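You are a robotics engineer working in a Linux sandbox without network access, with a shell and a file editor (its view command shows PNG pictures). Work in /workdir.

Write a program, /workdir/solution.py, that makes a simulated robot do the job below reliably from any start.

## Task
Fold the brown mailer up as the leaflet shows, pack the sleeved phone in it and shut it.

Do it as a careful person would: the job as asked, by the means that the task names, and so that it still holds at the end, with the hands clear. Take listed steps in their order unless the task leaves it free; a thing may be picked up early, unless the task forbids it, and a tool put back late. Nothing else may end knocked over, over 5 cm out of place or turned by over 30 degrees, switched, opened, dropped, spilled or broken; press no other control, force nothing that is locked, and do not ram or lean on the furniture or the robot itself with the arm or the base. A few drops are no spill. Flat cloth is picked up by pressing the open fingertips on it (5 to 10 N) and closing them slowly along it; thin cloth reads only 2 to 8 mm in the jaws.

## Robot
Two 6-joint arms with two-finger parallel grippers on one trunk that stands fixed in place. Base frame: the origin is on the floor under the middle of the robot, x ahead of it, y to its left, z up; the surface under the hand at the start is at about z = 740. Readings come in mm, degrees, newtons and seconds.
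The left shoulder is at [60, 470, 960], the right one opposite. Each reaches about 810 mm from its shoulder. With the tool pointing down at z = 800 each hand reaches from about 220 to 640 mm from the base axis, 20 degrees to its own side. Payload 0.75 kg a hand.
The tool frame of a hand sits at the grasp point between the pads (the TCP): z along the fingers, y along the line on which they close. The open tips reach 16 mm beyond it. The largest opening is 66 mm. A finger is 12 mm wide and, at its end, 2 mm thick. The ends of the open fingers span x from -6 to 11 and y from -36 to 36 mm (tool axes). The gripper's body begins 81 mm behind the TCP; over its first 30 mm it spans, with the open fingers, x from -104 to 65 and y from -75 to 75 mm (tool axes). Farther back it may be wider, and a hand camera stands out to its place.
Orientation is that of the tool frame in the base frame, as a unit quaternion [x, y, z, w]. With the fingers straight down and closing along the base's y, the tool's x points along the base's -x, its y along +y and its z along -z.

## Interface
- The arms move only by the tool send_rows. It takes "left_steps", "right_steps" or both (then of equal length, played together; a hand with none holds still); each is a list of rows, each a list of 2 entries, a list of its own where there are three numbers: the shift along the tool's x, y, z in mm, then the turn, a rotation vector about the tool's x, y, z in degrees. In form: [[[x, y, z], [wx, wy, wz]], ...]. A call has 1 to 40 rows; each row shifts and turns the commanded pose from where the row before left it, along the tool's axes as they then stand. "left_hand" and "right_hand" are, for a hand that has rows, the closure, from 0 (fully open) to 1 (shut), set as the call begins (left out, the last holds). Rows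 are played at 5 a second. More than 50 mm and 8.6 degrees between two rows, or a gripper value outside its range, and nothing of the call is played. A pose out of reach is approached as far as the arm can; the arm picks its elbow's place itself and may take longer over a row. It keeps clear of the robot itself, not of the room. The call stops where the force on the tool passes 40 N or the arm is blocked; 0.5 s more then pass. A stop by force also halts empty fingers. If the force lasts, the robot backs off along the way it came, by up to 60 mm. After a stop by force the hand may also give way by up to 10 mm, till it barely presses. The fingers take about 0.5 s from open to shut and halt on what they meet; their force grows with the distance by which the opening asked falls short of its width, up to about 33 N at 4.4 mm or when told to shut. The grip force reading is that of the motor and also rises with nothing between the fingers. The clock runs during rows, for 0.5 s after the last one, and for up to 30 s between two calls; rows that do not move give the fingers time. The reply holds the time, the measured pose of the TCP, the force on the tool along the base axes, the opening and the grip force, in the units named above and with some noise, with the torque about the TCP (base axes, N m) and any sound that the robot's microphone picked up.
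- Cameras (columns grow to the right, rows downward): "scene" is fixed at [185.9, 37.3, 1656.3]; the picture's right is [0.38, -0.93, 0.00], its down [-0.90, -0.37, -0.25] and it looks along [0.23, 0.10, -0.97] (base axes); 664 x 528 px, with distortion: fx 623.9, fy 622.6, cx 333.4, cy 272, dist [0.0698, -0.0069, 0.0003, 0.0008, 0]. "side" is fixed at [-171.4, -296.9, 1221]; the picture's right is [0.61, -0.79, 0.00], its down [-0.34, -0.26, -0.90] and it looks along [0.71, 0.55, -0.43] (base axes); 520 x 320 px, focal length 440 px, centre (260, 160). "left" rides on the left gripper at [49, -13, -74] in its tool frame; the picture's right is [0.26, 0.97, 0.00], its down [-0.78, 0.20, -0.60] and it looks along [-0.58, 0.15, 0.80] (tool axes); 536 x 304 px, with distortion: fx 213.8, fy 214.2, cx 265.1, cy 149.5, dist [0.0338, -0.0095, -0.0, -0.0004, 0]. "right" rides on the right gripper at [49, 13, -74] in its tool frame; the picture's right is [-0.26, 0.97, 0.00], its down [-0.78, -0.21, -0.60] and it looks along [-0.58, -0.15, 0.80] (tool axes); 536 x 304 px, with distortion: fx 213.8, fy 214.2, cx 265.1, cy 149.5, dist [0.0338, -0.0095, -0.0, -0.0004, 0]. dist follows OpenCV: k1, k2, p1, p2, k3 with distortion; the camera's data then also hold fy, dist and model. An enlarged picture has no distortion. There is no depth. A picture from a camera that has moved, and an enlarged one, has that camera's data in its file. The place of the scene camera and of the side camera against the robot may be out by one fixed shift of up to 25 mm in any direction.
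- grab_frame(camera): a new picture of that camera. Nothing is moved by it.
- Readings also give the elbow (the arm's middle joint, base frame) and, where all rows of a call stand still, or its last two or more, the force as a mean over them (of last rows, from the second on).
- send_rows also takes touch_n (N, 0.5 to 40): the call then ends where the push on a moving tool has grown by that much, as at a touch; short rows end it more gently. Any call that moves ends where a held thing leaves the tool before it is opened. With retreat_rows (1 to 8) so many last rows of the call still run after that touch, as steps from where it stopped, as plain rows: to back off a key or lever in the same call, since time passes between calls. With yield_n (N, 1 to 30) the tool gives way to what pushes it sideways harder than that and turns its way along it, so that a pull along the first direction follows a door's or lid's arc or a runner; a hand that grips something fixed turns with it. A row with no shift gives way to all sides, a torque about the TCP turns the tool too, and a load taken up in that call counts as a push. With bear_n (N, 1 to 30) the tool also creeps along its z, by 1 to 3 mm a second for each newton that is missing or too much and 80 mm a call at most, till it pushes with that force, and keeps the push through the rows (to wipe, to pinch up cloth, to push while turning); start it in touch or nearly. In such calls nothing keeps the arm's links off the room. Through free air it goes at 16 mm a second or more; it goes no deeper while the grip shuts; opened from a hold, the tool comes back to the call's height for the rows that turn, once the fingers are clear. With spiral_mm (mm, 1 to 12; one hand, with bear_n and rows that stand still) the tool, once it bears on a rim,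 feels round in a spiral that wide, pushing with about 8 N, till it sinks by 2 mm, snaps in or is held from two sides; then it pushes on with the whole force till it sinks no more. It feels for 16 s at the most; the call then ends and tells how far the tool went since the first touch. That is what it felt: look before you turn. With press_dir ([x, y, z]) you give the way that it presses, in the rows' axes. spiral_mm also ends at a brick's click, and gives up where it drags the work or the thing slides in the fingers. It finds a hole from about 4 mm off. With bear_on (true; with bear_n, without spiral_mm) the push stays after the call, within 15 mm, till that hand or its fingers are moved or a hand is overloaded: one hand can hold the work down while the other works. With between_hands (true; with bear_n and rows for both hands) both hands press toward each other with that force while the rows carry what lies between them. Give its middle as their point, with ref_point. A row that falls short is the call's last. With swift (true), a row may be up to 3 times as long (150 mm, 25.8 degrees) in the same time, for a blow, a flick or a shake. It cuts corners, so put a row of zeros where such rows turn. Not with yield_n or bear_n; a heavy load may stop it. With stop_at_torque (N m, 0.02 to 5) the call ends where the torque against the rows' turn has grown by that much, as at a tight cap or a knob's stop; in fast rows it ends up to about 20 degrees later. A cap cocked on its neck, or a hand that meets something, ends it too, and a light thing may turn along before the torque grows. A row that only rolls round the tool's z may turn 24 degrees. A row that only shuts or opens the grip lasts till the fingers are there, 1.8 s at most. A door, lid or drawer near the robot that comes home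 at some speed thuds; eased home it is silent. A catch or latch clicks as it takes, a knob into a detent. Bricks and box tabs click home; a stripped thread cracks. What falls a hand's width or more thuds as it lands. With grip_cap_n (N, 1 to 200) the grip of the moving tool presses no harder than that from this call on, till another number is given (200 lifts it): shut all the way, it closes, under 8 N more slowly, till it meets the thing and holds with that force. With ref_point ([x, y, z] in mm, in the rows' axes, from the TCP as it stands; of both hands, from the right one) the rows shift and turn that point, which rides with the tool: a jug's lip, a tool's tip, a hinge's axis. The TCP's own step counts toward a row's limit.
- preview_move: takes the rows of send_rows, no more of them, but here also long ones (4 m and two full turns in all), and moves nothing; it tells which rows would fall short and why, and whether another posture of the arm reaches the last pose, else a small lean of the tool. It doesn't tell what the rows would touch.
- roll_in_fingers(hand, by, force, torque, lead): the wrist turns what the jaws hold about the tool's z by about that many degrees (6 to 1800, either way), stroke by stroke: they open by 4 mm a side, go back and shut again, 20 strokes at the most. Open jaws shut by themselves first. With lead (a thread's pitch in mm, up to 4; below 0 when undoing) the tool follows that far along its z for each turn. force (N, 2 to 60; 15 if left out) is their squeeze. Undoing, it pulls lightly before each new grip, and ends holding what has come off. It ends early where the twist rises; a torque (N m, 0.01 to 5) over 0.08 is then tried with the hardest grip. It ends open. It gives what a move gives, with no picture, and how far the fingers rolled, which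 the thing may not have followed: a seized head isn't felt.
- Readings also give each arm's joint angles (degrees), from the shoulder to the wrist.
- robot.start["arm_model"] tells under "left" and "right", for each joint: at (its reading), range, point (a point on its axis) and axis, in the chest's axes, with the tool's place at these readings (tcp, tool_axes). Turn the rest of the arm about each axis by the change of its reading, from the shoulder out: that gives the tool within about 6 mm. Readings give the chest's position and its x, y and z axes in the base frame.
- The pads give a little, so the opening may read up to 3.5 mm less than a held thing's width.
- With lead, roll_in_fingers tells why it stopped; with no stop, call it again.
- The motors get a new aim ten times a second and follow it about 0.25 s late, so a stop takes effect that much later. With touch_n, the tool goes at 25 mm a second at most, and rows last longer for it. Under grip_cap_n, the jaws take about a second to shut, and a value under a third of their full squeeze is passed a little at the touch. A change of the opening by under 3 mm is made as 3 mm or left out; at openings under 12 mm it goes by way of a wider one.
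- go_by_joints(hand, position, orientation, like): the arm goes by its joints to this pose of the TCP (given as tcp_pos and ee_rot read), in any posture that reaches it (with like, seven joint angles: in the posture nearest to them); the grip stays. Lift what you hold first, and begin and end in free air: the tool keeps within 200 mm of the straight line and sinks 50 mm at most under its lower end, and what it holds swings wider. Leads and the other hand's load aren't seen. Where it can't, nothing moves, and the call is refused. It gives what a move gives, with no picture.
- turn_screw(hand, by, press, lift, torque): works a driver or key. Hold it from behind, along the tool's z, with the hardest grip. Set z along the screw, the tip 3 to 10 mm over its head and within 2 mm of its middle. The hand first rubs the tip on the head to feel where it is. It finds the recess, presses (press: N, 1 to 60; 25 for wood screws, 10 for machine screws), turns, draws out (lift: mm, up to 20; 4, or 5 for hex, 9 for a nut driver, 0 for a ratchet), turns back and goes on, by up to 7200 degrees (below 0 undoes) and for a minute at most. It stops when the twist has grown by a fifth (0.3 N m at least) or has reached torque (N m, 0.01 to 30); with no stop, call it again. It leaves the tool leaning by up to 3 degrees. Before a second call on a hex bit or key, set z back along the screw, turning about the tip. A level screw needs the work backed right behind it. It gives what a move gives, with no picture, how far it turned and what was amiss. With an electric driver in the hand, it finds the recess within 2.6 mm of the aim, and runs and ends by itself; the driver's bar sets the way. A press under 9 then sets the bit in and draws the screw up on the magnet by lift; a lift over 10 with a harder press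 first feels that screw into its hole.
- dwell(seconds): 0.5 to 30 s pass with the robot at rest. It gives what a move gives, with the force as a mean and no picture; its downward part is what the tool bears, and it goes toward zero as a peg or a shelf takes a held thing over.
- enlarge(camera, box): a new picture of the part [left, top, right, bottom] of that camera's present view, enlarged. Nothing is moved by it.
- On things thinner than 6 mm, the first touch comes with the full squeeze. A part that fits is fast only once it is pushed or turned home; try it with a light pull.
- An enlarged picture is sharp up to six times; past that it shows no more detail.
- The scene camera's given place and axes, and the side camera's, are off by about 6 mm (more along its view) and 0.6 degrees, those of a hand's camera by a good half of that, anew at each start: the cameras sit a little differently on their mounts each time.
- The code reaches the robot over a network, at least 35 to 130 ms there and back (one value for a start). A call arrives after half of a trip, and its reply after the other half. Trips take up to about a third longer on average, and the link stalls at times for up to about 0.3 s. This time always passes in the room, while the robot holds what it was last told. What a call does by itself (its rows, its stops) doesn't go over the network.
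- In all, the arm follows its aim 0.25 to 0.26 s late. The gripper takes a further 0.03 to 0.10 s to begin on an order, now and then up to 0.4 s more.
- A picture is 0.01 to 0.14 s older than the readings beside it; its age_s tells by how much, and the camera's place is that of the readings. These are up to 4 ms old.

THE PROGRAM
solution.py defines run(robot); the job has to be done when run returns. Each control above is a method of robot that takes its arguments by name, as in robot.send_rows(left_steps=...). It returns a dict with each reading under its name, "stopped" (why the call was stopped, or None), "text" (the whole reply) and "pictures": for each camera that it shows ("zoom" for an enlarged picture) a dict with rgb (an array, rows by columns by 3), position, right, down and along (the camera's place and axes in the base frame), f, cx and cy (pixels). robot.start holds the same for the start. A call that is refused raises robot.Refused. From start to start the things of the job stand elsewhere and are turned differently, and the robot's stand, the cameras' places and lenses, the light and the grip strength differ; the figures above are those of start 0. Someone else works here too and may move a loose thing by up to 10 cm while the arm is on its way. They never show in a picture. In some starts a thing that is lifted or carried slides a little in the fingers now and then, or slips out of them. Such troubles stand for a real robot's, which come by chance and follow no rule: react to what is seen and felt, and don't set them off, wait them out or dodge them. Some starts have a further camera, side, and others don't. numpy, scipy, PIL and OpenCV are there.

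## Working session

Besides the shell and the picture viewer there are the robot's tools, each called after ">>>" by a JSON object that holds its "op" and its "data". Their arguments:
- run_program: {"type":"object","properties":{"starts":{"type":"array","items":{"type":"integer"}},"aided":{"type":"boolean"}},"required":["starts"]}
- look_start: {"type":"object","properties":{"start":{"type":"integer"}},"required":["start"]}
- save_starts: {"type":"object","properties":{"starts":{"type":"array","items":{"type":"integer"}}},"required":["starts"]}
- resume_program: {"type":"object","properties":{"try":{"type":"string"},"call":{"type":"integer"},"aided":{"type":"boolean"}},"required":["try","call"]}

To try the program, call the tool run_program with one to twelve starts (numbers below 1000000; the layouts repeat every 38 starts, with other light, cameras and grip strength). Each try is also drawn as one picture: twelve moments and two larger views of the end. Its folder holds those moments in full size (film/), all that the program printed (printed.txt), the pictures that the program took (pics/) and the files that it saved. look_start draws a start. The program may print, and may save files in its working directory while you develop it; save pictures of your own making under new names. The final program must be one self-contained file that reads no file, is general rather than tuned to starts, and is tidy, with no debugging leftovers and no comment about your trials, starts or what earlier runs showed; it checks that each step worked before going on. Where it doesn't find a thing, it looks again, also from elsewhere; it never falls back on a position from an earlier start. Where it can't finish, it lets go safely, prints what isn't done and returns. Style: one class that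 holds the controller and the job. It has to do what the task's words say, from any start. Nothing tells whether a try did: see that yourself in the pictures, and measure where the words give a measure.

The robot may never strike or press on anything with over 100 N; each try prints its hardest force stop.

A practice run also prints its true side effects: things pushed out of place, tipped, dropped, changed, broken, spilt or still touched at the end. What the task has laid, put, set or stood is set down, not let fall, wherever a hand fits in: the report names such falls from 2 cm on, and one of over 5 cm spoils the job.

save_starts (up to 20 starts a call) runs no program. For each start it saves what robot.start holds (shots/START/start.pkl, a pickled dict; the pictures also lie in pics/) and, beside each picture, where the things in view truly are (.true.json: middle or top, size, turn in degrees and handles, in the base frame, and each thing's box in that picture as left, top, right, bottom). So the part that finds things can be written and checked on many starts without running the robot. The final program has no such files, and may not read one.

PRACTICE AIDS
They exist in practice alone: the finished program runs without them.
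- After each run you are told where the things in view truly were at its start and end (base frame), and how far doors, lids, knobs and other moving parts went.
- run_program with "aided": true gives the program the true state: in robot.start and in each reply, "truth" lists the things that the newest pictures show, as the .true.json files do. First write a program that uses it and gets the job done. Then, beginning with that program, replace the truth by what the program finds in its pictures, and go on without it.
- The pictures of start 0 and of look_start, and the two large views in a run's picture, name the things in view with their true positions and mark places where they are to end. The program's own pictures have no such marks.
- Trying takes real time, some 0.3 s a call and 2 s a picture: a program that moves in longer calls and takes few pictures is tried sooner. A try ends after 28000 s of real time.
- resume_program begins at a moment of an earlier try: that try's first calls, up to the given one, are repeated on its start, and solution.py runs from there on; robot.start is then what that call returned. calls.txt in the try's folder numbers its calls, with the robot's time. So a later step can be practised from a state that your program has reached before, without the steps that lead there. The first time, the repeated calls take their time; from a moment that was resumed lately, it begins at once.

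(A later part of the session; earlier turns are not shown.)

View /workdir/runs/078_start41/film.png

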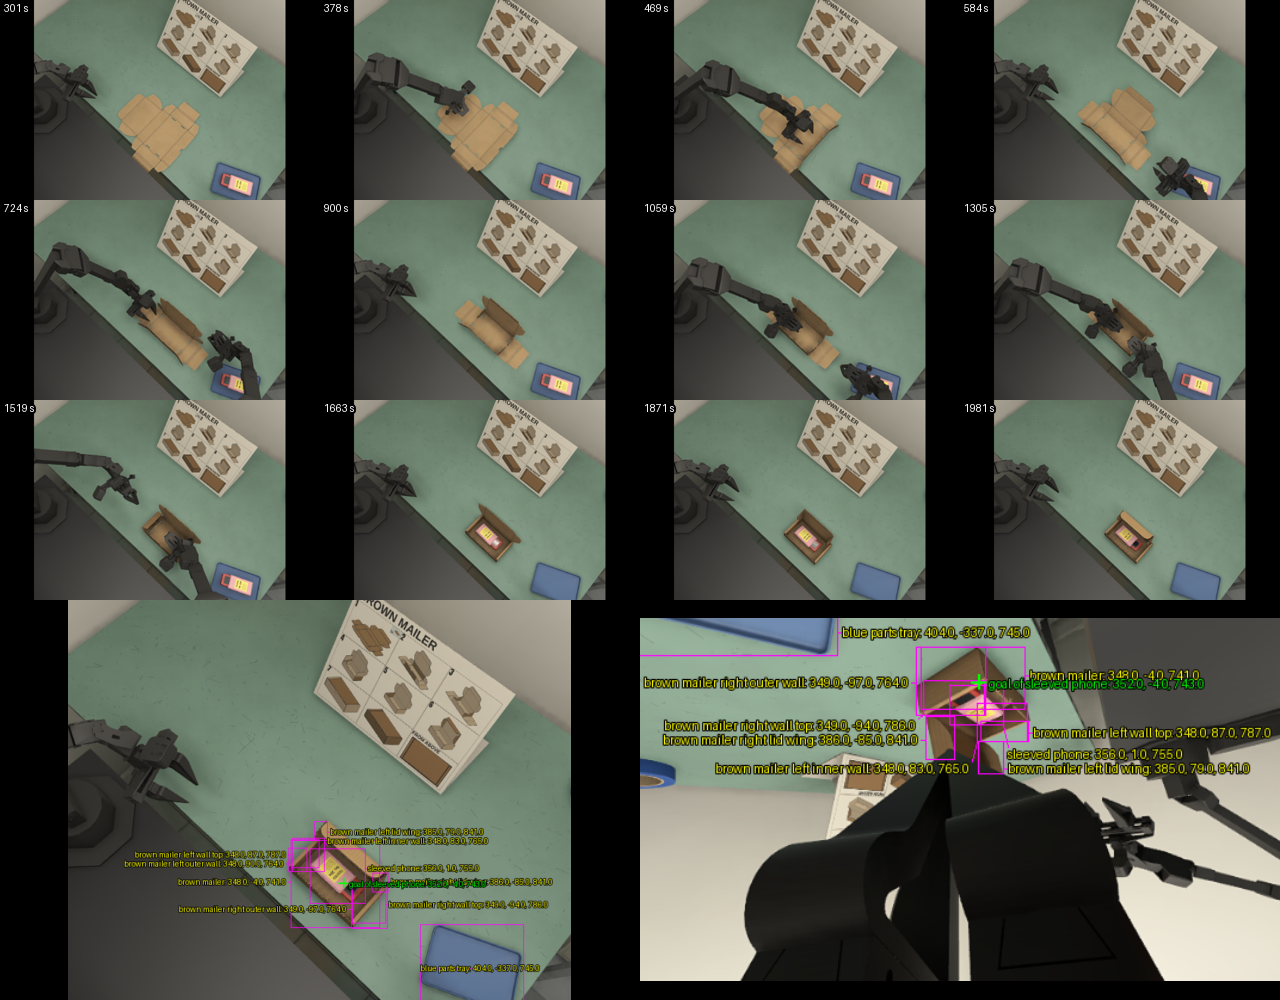

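```bash
cd /workdir; wc -l src/*.py dev/*.py; cat src/a_base.py
```

```text
   260 src/a_base.py
   214 src/b_vision.py
   189 src/c_motion.py
   130 src/d_look.py
   317 src/e_ops.py
   115 src/f_lid.py
   181 src/g_job.py
     4 src/z_tail.py
    82 dev/arm.py
    43 dev/cal.py
    45 dev/chk.py
   128 dev/core.py
    92 dev/dj.py
    68 dev/dry.py
    21 dev/exp14.py
    14 dev/exp15_survey.py
    26 dev/exp19.py
    22 dev/exp23.py
    20 dev/exp25.py
    17 dev/geom.py
  1406 dev/job.py
    86 dev/lib.py
    38 dev/model.py
    23 dev/opt.py
    15 dev/plot.py
    42 dev/pnp.py
     4 dev/sheet.py
     8 dev/t1.py
     6 dev/t2.py
    21 dev/t3.py
    52 dev/t4.py
     7 dev/t5.py
    27 dev/t_c.py
    18 dev/t_col.py
    13 dev/t_find.py
     7 dev/t_fk.py
    19 dev/t_fr.py
     8 dev/t_fr2.py
    21 dev/t_fr3.py
    14 dev/t_g.py
    13 dev/t_h.py
    23 dev/t_id.py
    10 dev/t_lay.py
    18 dev/t_out.py
     8 dev/t_v.py
  3895 total
"""Fold the brown mailer, pack the sleeved phone in it and shut it.

Lengths are in mm, angles in degrees and forces in N. The mailer's frame has its
origin under the middle of the base panel, x along its length and y toward the lid.
"""
import math
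import re
from types import SimpleNamespace

import cv2
import numpy as np
from scipy.optimize import least_squares
from scipy.spatial.transform import Rotation

inv = np.linalg.inv
norm = np.linalg.norm


# ---------------------------------------------------------------- geometry

def sin(a):
    return np.sin(np.radians(a))


def cos(a):
    return np.cos(np.radians(a))


def wrap(a):
    return (a + 180) % 360 - 180


def rot(x=0., y=0., z=0.):
    """Rotation matrix of a rotation vector."""
    angle = math.sqrt(x * x + y * y + z * z)
    if angle < 1e-9:
        return np.eye(3)
    k = np.array([[0, -z, y], [z, 0, -x], [-y, x, 0]]) / angle
    return np.eye(3) + sin(angle) * k + (1 - cos(angle)) * k @ k


def rotvec(matrix):
    return np.degrees(Rotation.from_matrix(matrix).as_rotvec())


def pose(position=(0, 0, 0), turn=np.eye(3)):
    result = np.eye(4)
    result[:3, :3], result[:3, 3] = turn, position
    return result


def apply(frame, points):
    return np.asarray(points, float) @ frame[:3, :3].T + frame[:3, 3]


def on_table(x, y, yaw):
    return pose((x, y, TABLE), rot(z=yaw))


def yaw_of(frame):
    return math.degrees(math.atan2(frame[1, 0], frame[0, 0]))


def near(frame, other, mm, degrees):
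    return norm(frame[:2, 3] - other[:2, 3]) <= mm and abs(wrap(yaw_of(frame) - yaw_of(other))) <= degrees


def steps(first, last, size):
    """Evenly spaced values after `first` up to `last`, at most `size` apart."""
    return np.linspace(first, last, max(1, math.ceil(abs(last - first) / size)) + 1)[1:]


def between(start, end, mm=8, degrees=3):
    """Poses on the table that lead evenly from one to another, both included."""
    shift, turn = end[:2, 3] - start[:2, 3], wrap(yaw_of(end) - yaw_of(start))
    count = math.ceil(max(1, norm(shift) / mm, abs(turn) / degrees))
    return [on_table(*(start[:2, 3] + shift * t), yaw_of(start) + turn * t) for t in np.linspace(0, 1, count + 1)]


# ---------------------------------------------------------------- the arms

TABLE = 740.
HANDS = ('left', 'right')
SIDE = {'left': 1, 'right': -1}
OTHER = {'left': 'right', 'right': 'left'}
OPEN = 66.
TIP = np.array([3.5, 0, 16])
JOINT_RANGE = np.array([[-175, 175], [-104, 71], [2, 178], [-175, 175], [11, 126], [-175, 175]])
JOINT_STIFFNESS = np.radians([150, 265, 240, 70, 82, 50])   # N m per degree
# Outer corners of the gripper's rail and cameras, in the tool frame.
GRIPPER = np.array([(x, side * y, z) for x, y, z in ((-35, 75, -81), (25, 75, -81), (-104, 23, -89), (65, 25, -74),
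                                                      (22, 45, -64), (30, 30, -200)) for side in (-1, 1)])
SLAB = (182, 845)                                           # front and top of the room that the robot's stand takes
SURVEY = ((40, 80, 0), (50, 80, -70), (10, 65, 0), (60, 55, -50), (105, 55, -30), (90, 55, 40), (60, 60, 100))
CAMERA_MOUNT = {'left': pose((48.7, -12.85, -73.7), rot(-31.14, -23.96, 72.43)),
                'right': pose((48.7, 12.85, -73.7), rot(-25.67, -33.37, 100.79))}


class Trouble(Exception):
    """A move was stopped or cannot be made."""


def links(hand, q):
    """Frames of the six joints and of the tool."""
    s = SIDE[hand]
    frames = [pose((60, 470 * s, 960), rot(z=-s * q[0]))]
    for shift, turn in (((0, 0, 0), rot(y=q[1])), ((59.55, 0, 300), rot(y=q[2] - 90)),
                        ((200, 0, 0), rot(x=-s * q[3])), ((100, 0, 0), rot(y=q[4])),
                        ((100, 0, 0), rot(x=-s * q[5])), ((99.7, 0, 0), rot(y=90))):
        frames.append(frames[-1] @ pose(shift, turn))
    return frames


def tool_pose(hand, q):
    return links(hand, q)[-1]


def joints_for(hand, target):
    """Joint angles for a tool pose, with the wrist bent downward."""
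    s = SIDE[hand]
    upper, slant = math.hypot(59.55, 300), math.degrees(math.atan2(59.55, 300))
    wrist = target[:3, 3] - 199.7 * target[:3, 2] - (60, 470 * s, 960)
    out, far = math.hypot(*wrist[:2]), norm(wrist)
    spread = (upper ** 2 + far ** 2 - 300 ** 2) / (2 * upper * far)
    if spread > 1:
        raise Trouble(f'the {hand} hand cannot reach so far')
    up = math.atan2(wrist[2], out) + math.acos(spread)
    q1 = -s * math.degrees(math.atan2(wrist[1], wrist[0]))
    q2 = 90 - math.degrees(up) - slant
    q3 = 90 - q2 - math.degrees(math.atan2(wrist[2] - upper * math.sin(up), out - upper * math.cos(up)))
    r = (rot(z=-s * q1) @ rot(y=q2 + q3 - 90)).T @ target[:3, :3] @ rot(y=-90)
    return np.array([q1, q2, q3, -s * math.degrees(math.atan2(r[1, 0], -r[2, 0])),
                     math.degrees(math.acos(np.clip(r[0, 0], -1, 1))),
                     -s * math.degrees(math.atan2(r[0, 1], r[0, 2]))])


def leeway(q):
    """Distance of the nearest joint from the end of its range."""
    return min((q - JOINT_RANGE[:, 0]).min(), (JOINT_RANGE[:, 1] - q).min())


def overdrive(hand, q, heading, force, point):
    """How far to command each joint beyond q to beat sag and friction and to push with a force."""
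    frames, s = links(hand, q), SIDE[hand]
    elbow, wrist = (math.hypot(*(frames[i][:2, 3] - frames[0][:2, 3])) / 1000 for i in (2, 4))
    sag = np.array([0, .21 + .25 * elbow + 2.3 * wrist, .21 + .37 * (wrist - elbow), 0, .02, 0])
    friction = np.array([.15, .61 + 1.84 * elbow + .2 * wrist, .41, .14, .17, .17])
    contact = apply(frames[-1], point)
    torque = [sign * np.cross(frame[:3, axis], contact - frame[:3, 3]) @ force / 1000
              for frame, axis, sign in zip(frames, (2, 1, 1, 0, 1, 0), (-s, 1, 1, -s, 1, -s))]
    return heading * friction - sag + torque / JOINT_STIFFNESS


def aim(azimuth, dip, roll=0.):
    """Tool axes with the fingers along an azimuth, dipped below level; at roll 0 the jaws are level."""
    return rot(z=azimuth) @ rot(y=dip - 90) @ np.diag([-1., 1, -1]) @ rot(z=roll)


def upright(hand, position, heading, lean):
    """Tool axes with the fingers down, leant so that they point away from the shoulder."""
    away = np.asarray(position[:2]) - (60, 470 * SIDE[hand])
    away = away * lean / norm(away)
    return rot(away[1], -away[0]) @ aim(heading, 90)


def leaning(x, y, heading):
    """Tool axes with the fingers down and the wrist leant toward x and y by so many degrees."""
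    return rot(-y, x) @ aim(heading, 90)


def facing(position, target, roll):
    """Tool pose that has a target in the free half of its camera's picture."""
    x, y, z = np.asarray(target) - position
    return place(position, aim(math.degrees(math.atan2(y, x)), math.degrees(math.atan2(-z, math.hypot(x, y))), roll) @ rot(y=18))


def place(position, axes, point=TIP):
    """Tool pose that brings a point of the tool to a position."""
    return pose(np.asarray(position, float) - axes @ point, axes)


def fingertip(finger, opening, back=0.):
    """Point on the pad of a finger (+1 or -1 along the tool's y), `back` mm from its end."""
    return np.array([3.5, finger * opening / 2, 16 - back])


def touching(frame, spot, axes, finger=0, opening=0):
    """Tool pose that has one finger, or else the shut fingers, touch a panel's outer face at a spot."""
    halves = (0, finger) if finger else (-1, 1)
    corners = np.array([(x, half * thick, z) for xs, thick, z in (((-6, 6), 2, 0), ((-13.5, 9), 11, -22))
                        for x in xs for half in halves])
    depth = (corners @ axes.T @ frame[:3, 2]).max()
    return place(apply(frame, spot) - depth * frame[:3, 2], axes, fingertip(finger, opening))


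def line(start, end, mm, degrees):
    """Tool poses that take the fingertips straight from one pose to another."""
    turn = rotvec(end[:3, :3] @ start[:3, :3].T)
    first, last = apply(start, TIP), apply(end, TIP)
    count = max(1, math.ceil(norm(last - first) / mm), math.ceil(norm(turn) / degrees))
    return [place(first + (last - first) * t, rot(*turn * t) @ start[:3, :3]) for t in steps(0, count, 1) / count]


# ---------------------------------------------------------------- the mailer

CARD = 2.8
MID = CARD / 2
BLANK_MIDDLE = np.array([0, 43, 0])


def mirrored(half):
    return half + [(-x, y) for x, y in half[::-1] if x]


def die_cut():
    """For each panel: its parent, a point on its crease, the crease's axis and its flat outline."""
    ear = [(90, 56.4), (135.5, 56.6), (139.2, 60.6), (139.2, 81), (114.3, 95.2), (90, 96.8)]
    inner = [(145.1, 51.2), (187.3, 48.3), (187.3, 38.5), (190.1, 36.7), (190.1, 19.5), (187.3, 17.7)]
    wing = [(82, 101.3), (87.7, 102.4), (93.7, 106), (99.6, 112.3), (105.6, 121), (111.5, 132.3),
            (117.5, 145.8), (117.5, 184.5), (82, 196.8)]
    across = lambda half: half + [(x, -y) for x, y in half[::-1]]
    panels = {
        'base': (None, None, None, mirrored([(93.2, -54), (93.2, 54)])),
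        'front': ('base', (0, -54), (-1, 0),
                  mirrored([(0, -88.3), (5.4, -89.7), (9.4, -93.6), (10.8, -99), (90, -99), (90, -54)])),
        'back': ('base', (0, 54), (1, 0), mirrored([(90, 54), (90, 99)])),
        'lid': ('back', (0, 99), (1, 0), mirrored([(82, 99), (82, 203.5)])),
        'tuck': ('lid', (0, 203.5), (1, 0),
                 mirrored([(77.2, 203.5), (77.2, 220.5), (75.5, 229), (70.8, 236), (63.6, 240.8), (55.2, 242.5)]))}
    for hand in HANDS:
        s = -SIDE[hand]
        for name, parent, crease, outline in (
                ('outer', 'base', 93.2, across([(93.2, 54), (98.5, 55.3), (138.2, 55.3)])),
                ('top', f'{hand} outer', 138.2, across([(138.2, 51.2), (145.1, 51.2)])),
                ('inner', f'{hand} top', 145.1, across(inner)),
                ('front ear', 'front', 90, [(x, -y) for x, y in ear]),
                ('back ear', 'back', 90, ear),
                ('wing', 'lid', 82, wing)):
            panels[f'{hand} {name}'] = (parent, (s * crease, 0), (0, -s), [(s * x, y) for x, y in outline])
    return panels


PANELS = die_cut()


def panel_frames(box, angles):
    """Frames that carry each panel from the flat blank to its place."""
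    frames = {'base': box}
    for name, (parent, crease, axis, _) in PANELS.items():
        if parent:
            turn = rot(axis[0] * angles.get(name, 0), axis[1] * angles.get(name, 0))
            pivot = np.array([*crease, MID])
            frames[name] = frames[parent] @ pose(pivot - turn @ pivot, turn)
    return frames


def span(lengths, angles):
    """End of a chain of panels, as inward distance from its first crease and height."""
    slopes = np.cumsum(angles)
    return np.array([-np.dot(lengths, cos(slopes)), MID + np.dot(lengths, sin(slopes))])
```

```bash
cd /workdir; cat src/b_vision.py; cat src/c_motion.py
```

```text
# ---------------------------------------------------------------- pictures

# Hues as the logarithms of red and of blue over green.
HUES = {'grey': (0, -.03), 'table': (-.19, -.14), 'card': (.21, -.32), 'paper': (.06, -.15), 'tray': (-.18, .24),
        'sleeve': (.27, -.02), 'phone': (.6, -.08), 'label': (.08, -.6), 'other': (-.5, .55)}
KIND = {name: index for index, name in enumerate(HUES)}


def camera_frame(picture):
    u, _, v = np.linalg.svd(np.c_[picture['right'], picture['down'], picture['along']])
    return pose(picture['position'], u @ v)


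def make_view(picture, frame):
    """A picture with its camera, balanced in colour by the table, and what each pixel shows."""
    rgb = cv2.GaussianBlur(picture['rgb'].astype(np.float32), (0, 0), .7) + 4
    hue = np.log(rgb[..., ::2] / rgb[..., 1:2])
    table = (norm(hue - HUES['table'], axis=2) < .13) & (rgb[..., 1] > 40)
    if table.mean() > .02:
        cast = (np.median(hue[table], axis=0) - HUES['table']).astype(np.float32)
        hue -= cast
        rgb[..., ::2] /= np.exp(cast)
    kinds = np.argmin([((hue - np.float32(known)) ** 2).sum(2) for known in HUES.values()], axis=0).astype(np.uint8)
    bright = np.median(rgb[table, 1]) if table.any() else 120
    kinds[(rgb.max(2) < 25) | (kinds == KIND['paper']) & (rgb[..., 1] < .75 * bright)] = KIND['grey']
    return SimpleNamespace(rgb=rgb, kinds=kinds, frame=frame, centre=np.array([picture['cx'], picture['cy']]) - .5,
                           focal=np.array([picture['f'], picture.get('fy', picture['f'])]),
                           dist=picture.get('dist', np.zeros(5)))


def project(view, points, frame=None):
    """Pixels of points; those that the lens cannot see land far outside the picture."""
    local = apply(inv(view.frame if frame is None else frame), points)
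    seen = norm(local[..., :2], axis=-1) < 1.6 * local[..., 2]
    x, y = np.moveaxis(local[..., :2] / np.where(seen, local[..., 2], 1e9)[..., None], -1, 0)
    k1, k2, p1, p2, k3 = view.dist
    r = x * x + y * y
    bent = np.stack([x * k + 2 * p1 * x * y + p2 * (r + 2 * x * x), y * k + p1 * (r + 2 * y * y) + 2 * p2 * x * y], -1)
    return np.where(seen[..., None], bent * view.focal + view.centre, -1000)


def sample(image, pixels, smooth=True):
    return cv2.remap(image, pixels.astype(np.float32), None, cv2.INTER_LINEAR if smooth else cv2.INTER_NEAREST)


def table_map(view, xs, ys):
    """What a view shows at a grid of places on the table."""
    x, y = np.meshgrid(xs, ys, indexing='ij')
    return sample(view.kinds, project(view, np.stack([x, y, 0 * x + TABLE], -1)), smooth=False)


def search(views, solids, kinds, guess, reach, turns, cell):
    """The pose near a guess at which some solids best cover the pixels of their kinds, and how well they do."""
    def shadows(view, turn):
        eye, frame = view.frame[:3, 3], guess @ pose(turn=rot(z=turn))
        placed = [apply(frame, solid) - eye for solid in solids]
        return [eye[:2] - guess[:2, 3] + p[:, :2] * (TABLE - eye[2]) / p[:, 2:] for p in placed]

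    size = math.ceil((max(norm(np.vstack(shadows(view, turn)), axis=1).max()
                          for view in views for turn in turns[::4]) + 20) / cell)
    offsets = np.arange(-size - reach // cell, size + reach // cell + 1) * cell
    worth = np.array([1 if name in kinds else 0 if name in ('grey', 'paper') else -1 for name in HUES], np.float32)
    maps = [worth[table_map(view, guess[0, 3] + offsets, guess[1, 3] + offsets)] for view in views]
    band = cv2.getStructuringElement(cv2.MORPH_ELLIPSE, (2 * (12 // cell) + 1,) * 2)
    best = (-1, guess)
    for turn in turns:
        scores = []
        for view, seen in zip(views, maps):
            cover = np.zeros((2 * size + 1,) * 2, np.float32)
            for shadow in shadows(view, turn):
                cv2.fillConvexPoly(cover, cv2.convexHull(np.int32((shadow[:, ::-1] / cell + size) * 16)), 1, shift=4)
            wide = cv2.dilate(cover, band)
            scores.append(cv2.matchTemplate(seen, 2 * cover - wide, cv2.TM_CCORR) / wide.sum())
        i, j = np.unravel_index(np.argmax(sum(scores)), scores[0].shape)
        total = sum(score[i, j] for score in scores)
        if total > best[0]:
            best = total, on_table(guess[0, 3] + offsets[size + i], guess[1, 3] + offsets[size + j], yaw_of(guess) + turn)
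    return best[1], best[0]


def block(half_x, half_y, bottom, top):
    return np.array([(x, y, z) for x in (-half_x, half_x) for y in (-half_y, half_y) for z in (bottom, top)], float)


def mailer_solids(angles):
    frames = panel_frames(np.eye(4), angles)
    return [apply(frames[name], [(x, y, MID) for x, y in panel[3]]) for name, panel in PANELS.items()]


def blank_map():
    """The number of the panel at every half millimetre of the flat blank, 0 beside it."""
    image = np.zeros((760, 880), np.uint8)
    for number, panel in enumerate(PANELS.values(), 1):
        cv2.fillPoly(image, [np.int32((np.array(panel[3]) + BLANK_CORNER) * 32)], number, shift=4)
    return image


def rim_samples():
    """Points along the outlines of the panels: their panel, their place and their outward normal."""
    samples = []
    for index, panel in enumerate(PANELS.values()):
        corners = np.array([(x, y, 0.) for x, y in panel[3]])
        following = np.roll(corners, -1, axis=0)
        up = np.array([0, 0, np.sign(np.cross(corners, following)[:, 2].sum())])
        for a, b in zip(corners, following):
            count = round(norm(b - a) / 5)
            samples += [(index, a + (b - a) * (i + .5) / count, np.cross(b - a, up) / norm(b - a)) for i in range(count)]
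    return [np.array(column) for column in zip(*samples)]


BLANK_CORNER = np.array([220, 120])
BLANK = blank_map()
RIM_PANEL, RIM_POINT, RIM_NORMAL = rim_samples()


def frame_stack(box, angles):
    return np.array(list(panel_frames(box, angles).values()))


def carried(frames, points):
    return np.einsum('nij,nj->ni', frames[:, :3, :3], points) + frames[:, :3, 3]


def first_hit(frames, eye, rays):
    """How far along each ray from the eye the first panel lies."""
    nearest = np.full(len(rays), np.inf)
    for number, frame in enumerate(frames, 1):
        start, ways = apply(inv(frame), eye), rays @ frame[:3, :3]
        for face in (0, CARD):
            far = (face - start[2]) / (ways[:, 2] + 1e-9)
            cells = np.clip((start[:2] + far[:, None] * ways[:, :2] + BLANK_CORNER) * 2 + .5, 0, (879, 759)).astype(int)
            nearest = np.where((BLANK[cells[:, 1], cells[:, 0]] == number) & (far > 0), np.minimum(nearest, far), nearest)
    return nearest


def contour(view, frame, frames):
    """The edges of the mailer that stand out in a view: for each sample its panel, its place on the
    panel, its pixel, the way out across it, and whether more card lies behind it."""
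    eye, own = frame[:3, 3], frames[RIM_PANEL]
    local = np.einsum('nji,nj->ni', own[:, :3, :3], eye - own[:, :3, 3]) - RIM_POINT
    above = local[:, 2] > MID
    points = RIM_POINT + np.outer(above != ((local * RIM_NORMAL).sum(1) > 0), (0, 0, CARD))
    places = carried(own, points)
    rays, along = places - eye, carried(own, points + np.cross(RIM_NORMAL, (0, 0, 1))) - places
    out = np.cross(rays, along)
    out *= (np.sign((out * (places - carried(own, RIM_POINT - 3 * RIM_NORMAL + (0, 0, MID)))).sum(1)) / norm(out, axis=1))[:, None]
    distance = norm(rays, axis=1)
    gap = np.min([(first_hit(frames, eye, rays + out * mm) - 1) * distance for mm in (1, 4.5)], axis=0)
    pixels = project(view, places, frame)
    tangent = project(view, places + along, frame) - pixels
    across = np.c_[tangent[:, 1], -tangent[:, 0]] / (norm(tangent, axis=1, keepdims=True) + 1e-9)
    across *= np.sign((across * (project(view, places + out, frame) - pixels)).sum(1))[:, None]
    keep = (gap > 5) & (pixels > 3).all(1) & (pixels < np.array(view.kinds.shape[::-1]) - 4).all(1)
    return RIM_PANEL[keep], points[keep], pixels[keep], across[keep], np.isfinite(gap[keep])


def edge_offsets(view, pixels, across, inner, reach):
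    """How far across each expected edge the picture has one, in pixels, and how clearly."""
    ticks = np.arange(-reach - 3, reach + 3.1, .5)
    spots = pixels[:, None] + across[:, None] * ticks[:, None]
    rgb, kinds = sample(view.rgb, spots), sample(view.kinds, spots, smooth=False)
    red, light = rgb[..., 0] - rgb[..., 1], rgb.sum(2)
    level = light[:, 4:-8] + light[:, 8:-4] + 60
    outline = (red[:, 4:-8] - red[:, 8:-4]) / level * 25 * (kinds[:, 12:] == KIND['table'])
    shading = abs(light[:, 4:-8] - light[:, 8:-4]) / level * 6 * (kinds[:, 12:] == KIND['card'])
    strength = np.where(inner[:, None], shading, outline) * (kinds[:, :-12] == KIND['card'])
    ticks, rows = ticks[6:-6], np.arange(len(pixels))
    peak = np.clip(np.argmax(strength / (1 + (ticks / reach) ** 2), axis=1), 1, len(ticks) - 2)
    before, at, after = (strength[rows, peak + i] for i in (-1, 0, 1))
    fine = np.clip((before - after) / np.minimum(before - 2 * at + after, -1e-6), -1, 1) / 4
    return ticks[peak] + fine, np.clip(2 * at - .3, 0, 1)


def fit(views, box, angles, slack, reaches):
    """Move the mailer, its creases and the cameras till the model's edges lie on those in the views. The slack
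    tells how far 'box' and 'camera' (mm, degrees) and each named crease may be off. Gives the box,
    the angles, the cameras' frames and the share of the outline that was found in place."""
    creases = [name for name in slack if name in PANELS]
    sigma = np.r_[np.array(slack['box'])[[0, 0, 1]], [slack[name] for name in creases],
                  np.tile(np.repeat(slack['camera'], 3), len(views))]

    def state(x):
        moves = x[3 + len(creases):].reshape(-1, 6)
        return (box @ pose((x[0], x[1], 0), rot(z=x[2])),
                {**angles, **{name: angles[name] + change for name, change in zip(creases, x[3:])}},
                [view.frame @ pose(move[:3], rot(*move[3:])) for view, move in zip(views, moves)])

    def misses(x):
        *shape, cameras = state(x)
        frames = frame_stack(*shape)
        return np.concatenate([((project(view, carried(frames[panels], points), camera) - targets) * across).sum(1)
                               for view, camera, (panels, points, targets, across, *_) in zip(views, cameras, edges)])

    x = np.zeros(len(sigma))
    for reach in reaches:
        *shape, cameras = state(x)
        edges = []
        for view, camera in zip(views, cameras):
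            panels, points, pixels, across, inner = contour(view, camera, frame_stack(*shape))
            offsets, clear = edge_offsets(view, pixels, across, inner, reach) if len(panels) else (np.zeros(0),) * 2
            edges.append((panels, points, pixels + across * offsets[:, None], across, clear, inner))
        clear, inner = (np.concatenate([edge[i] for edge in edges]) for i in (4, 5))
        miss = misses(x)
        slopes = np.array([(misses(x + step) - miss) / .01 for step in np.eye(len(x)) * .01]).T
        change = np.zeros(len(x))
        for _ in range(5):
            weights = clear * np.where(inner, .3, 1) / (1 + ((miss + slopes @ change) * 4 / reach) ** 2) / reach
            change = -np.linalg.solve(slopes.T @ (slopes * weights[:, None]) + np.diag(sigma ** -2.),
                                      slopes.T @ (weights * miss) + x / sigma ** 2)
        x += change
    return (*state(x), ((abs(misses(x)) < 1.2) & (clear > .2) & ~inner).sum() / max(100, (~inner).sum()))


class MailerJob:
    """The controller of both arms and the job that they do."""

    def __init__(self, robot):
        self.robot = robot
        self.reply = robot.start
        self.zero = {h: np.zeros(6) for h in HANDS}       # true joint angles minus their readings
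        self.mount = dict(CAMERA_MOUNT)
        self.command, self.goal, self.heading, self.force = {}, {}, {}, {}
        self.contact = {h: TIP for h in HANDS}            # the point of each tool that pushes
        self.opening = {h: OPEN for h in HANDS}
        self.gate = {h: None for h in HANDS}              # where a hand at work came in
        for hand in HANDS:
            self.adopt(hand)
        self.scene_frame, self.surveys = None, []
        self.far = 520.                                   # where the leaflet stands
        self.box = self.tray = self.tray_place = self.phone = None
        self.angle = dict.fromkeys(PANELS, 0.)

    # ------------------------------------------------------------ moving the arms

    def read_pose(self, hand):
        return pose(self.reply[hand + '_tcp_pos'], Rotation.from_quat(self.reply[hand + '_ee_rot']).as_matrix())

    def joints(self, hand):
        return joints_for(hand, self.read_pose(hand)) + self.zero[hand]

    def where(self, hand):
        """The true pose of a tool."""
        return tool_pose(hand, self.joints(hand))

    def wanted(self, hand):
        return tool_pose(hand, self.goal[hand])

    def adopt(self, hand):
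        """Take the measured pose as the commanded one."""
        self.command[hand], self.goal[hand] = self.read_pose(hand), self.joints(hand)
        self.heading[hand], self.force[hand] = np.zeros(6), np.zeros(3)

    def solve(self, hand, target):
        q = joints_for(hand, target)
        if leeway(q) < 0:
            raise Trouble(f'a joint of the {hand} arm would pass its range')
        return q

    def room(self, hand, poses):
        """How far some tool poses keep from the ends of the joints' ranges, the stand and the leaflet."""
        least = np.inf
        for target in poses:
            x, _, z = apply(target, GRIPPER).T
            clear = min(np.maximum(x - SLAB[0], z - SLAB[1]).min(), (self.far + .5 * (z - TABLE) - x).min())
            try:
                least = min(least, leeway(joints_for(hand, target)), clear / 2)
            except Trouble:
                return -99
        return least

    def commands(self, hand, path, forces=None):
        """The poses to command for a path of joint angles, pushing with the given forces (base axes)."""
        poses = []
        for q, force in zip(path, forces or [self.force[hand]] * len(path)):
            if abs(q - self.goal[hand]).max() > 60:
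                raise Trouble(f'the {hand} wrist would flip')
            self.heading[hand] = np.clip(self.heading[hand] + (q - self.goal[hand]) / .04, -1, 1)
            self.goal[hand], self.force[hand] = q, np.asarray(force, float)
            extra = overdrive(hand, q, self.heading[hand], self.force[hand], self.contact[hand])
            poses.append(tool_pose(hand, q - self.zero[hand] + extra))
        return poses

    def send(self, commands, loaded=False, **options):
        """Play equally long lists of commanded poses for one hand or both. Card that slides
        out of the jaws ends a call; unless the hand is loaded, the move then goes on."""
        todo = [dict(zip(commands, poses)) for poses in zip(*commands.values())]
        while todo:
            rows, origin = {hand: [] for hand in todo[0]}, []
            for index, poses in enumerate(todo):
                changes = [inv(self.command[hand]) @ poses[hand] for hand in poses]
                parts = max(math.ceil(max(norm(c[:3, 3]) / 49, norm(rotvec(c[:3, :3])) / 8.5, 1)) for c in changes)
                if len(origin) + parts > 40:
                    break
                origin += [index] * parts
                for (hand, target), change in zip(poses.items(), changes):
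                    shift, turn = change[:3, 3] / parts, rotvec(change[:3, :3]) / parts
                    rows[hand] += [[(rot(*turn * i).T @ shift).tolist(), turn.tolist()] for i in range(parts)]
                    self.command[hand] = target
            self.reply = self.robot.send_rows(**{hand + '_steps': rows[hand] for hand in rows}, **options)
            cause = self.reply['stopped'] or next((key for key in self.reply if 'out of reach' in key), None)
            if not cause:
                todo = todo[origin[-1] + 1:]
            elif 'left the tool' in cause and not loaded:
                row = re.search(r'row (\d+)', cause)
                done = origin[min(int(row[1]), len(origin)) - 1] if row else origin[-1]
                todo = [{**self.command, **poses} for poses in todo[done:]]
                self.command = {hand: self.read_pose(hand) for hand in HANDS}
            else:
                for hand in HANDS:
                    self.adopt(hand)
                raise Trouble(cause)

    def play(self, hand, path, forces=None, grip=None, **options):
        """Go through joint angles, one a row."""
        if grip is not None:
            options[hand + '_hand'] = 1 - grip / OPEN
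            self.opening[hand] = grip
        self.send({hand: self.commands(hand, path, forces)}, **options)

    def follow(self, hand, poses, forces=None, **options):
        """Go through tool poses and let the arm settle at the last."""
        path = [self.solve(hand, target) for target in poses]
        self.play(hand, path + path[-1:], forces and list(forces) + list(forces)[-1:], **options)

    def glide(self, hand, target, mm=25, degrees=7, **options):
        self.follow(hand, line(self.wanted(hand), target, mm, degrees), **options)

    def shift(self, hand, vector, mm=25, **options):
        self.glide(hand, pose(vector) @ self.wanted(hand), mm, **options)

    def stay(self, hand, rows=4, force=None, **options):
        """Keep the pose while the force changes or the fingers move."""
        before = self.force[hand]
        after = before if force is None else np.array(force, float)
        self.play(hand, [self.goal[hand]] * rows, [before + (after - before) * min(1, (i + 1) / 3) for i in range(rows)], **options)

    def swing(self, hand, target, **options):
        """Go to a pose by the joints, through free air."""
        start, end = self.goal[hand], self.solve(hand, target)
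        count = max(1, math.ceil((abs(end - start) / (6, 6, 6, 10, 8, 12)).max()))
        path = [start + (end - start) * t for t in steps(0, count, 1) / count] + [end]
        self.play(hand, path, [np.zeros(3)] * len(path), **options)

    def jump(self, hand, target):
        """Go to a pose by the robot's own joint move, which also sets the command anew."""
        q = self.solve(hand, target)
        command = tool_pose(hand, q - self.zero[hand])
        self.reply = self.robot.go_by_joints(
            hand=hand, position=command[:3, 3].tolist(),
            orientation=Rotation.from_matrix(command[:3, :3]).as_quat().tolist(),
            like=np.insert(q - self.zero[hand], 2, 0).tolist())
        self.adopt(hand)
        self.command[hand], self.goal[hand] = command, q

    def wait(self, seconds):
        self.reply = self.robot.dwell(seconds=seconds)

    def rest_pose(self, hand):
        return facing(np.array([240., 300 * SIDE[hand], 950]), (365, 0, 780), 0)

    def enter(self, hand, target, opening, out=120, up=80):
        """Come to a pose near the work from above and from the hand's own side."""
        self.gate[hand] = gate = pose((0, out * SIDE[hand], up)) @ target
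        self.swing(hand, gate, grip=opening)
        self.glide(hand, target)

    def leave(self, hand, up=0):
        """Lift off the work, go out the way the hand came in, and rest."""
        if up:
            self.stay(hand, 3, force=(0, 0, 0))
            self.shift(hand, (0, 0, up), 12)
        if self.gate[hand] is not None:
            self.glide(hand, self.gate[hand])
            self.gate[hand] = None
        self.contact[hand] = TIP
        self.swing(hand, self.rest_pose(hand))
        self.jump(hand, self.rest_pose(hand))

    def withdraw(self):
        """Let go, draw both hands back along their fingers and rest them."""
        for hand in sorted(HANDS, key=lambda hand: -self.where(hand)[2, 3]):
            self.gate[hand] = None
            if norm(self.where(hand)[:3, 3] - self.rest_pose(hand)[:3, 3]) < 25:
                continue
            try:
                self.goal[hand] = self.joints(hand)
                self.stay(hand, force=(0, 0, 0), grip=min(OPEN, self.reply[hand + '_opening'] + 12), grip_cap_n=200)
                self.shift(hand, -50 * self.wanted(hand)[:3, 2], 10)
                self.shift(hand, (0, 90 * SIDE[hand], 70))
            except (Trouble, self.robot.Refused) as trouble:
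                print(f'drawing the {hand} hand back: {trouble}')
            self.jump(hand, self.rest_pose(hand))
            self.contact[hand] = TIP

    def press(self, hand, target, force):
        """Set the fingertips down where a pose has them touch, and bear on that surface."""
        self.glide(hand, pose((0, 0, 6)) @ target, 10)
        self.glide(hand, pose((0, 0, -2)) @ target, 2)
        self.goal[hand] = self.joints(hand)
        self.stay(hand, force=(0, 0, -force))
```

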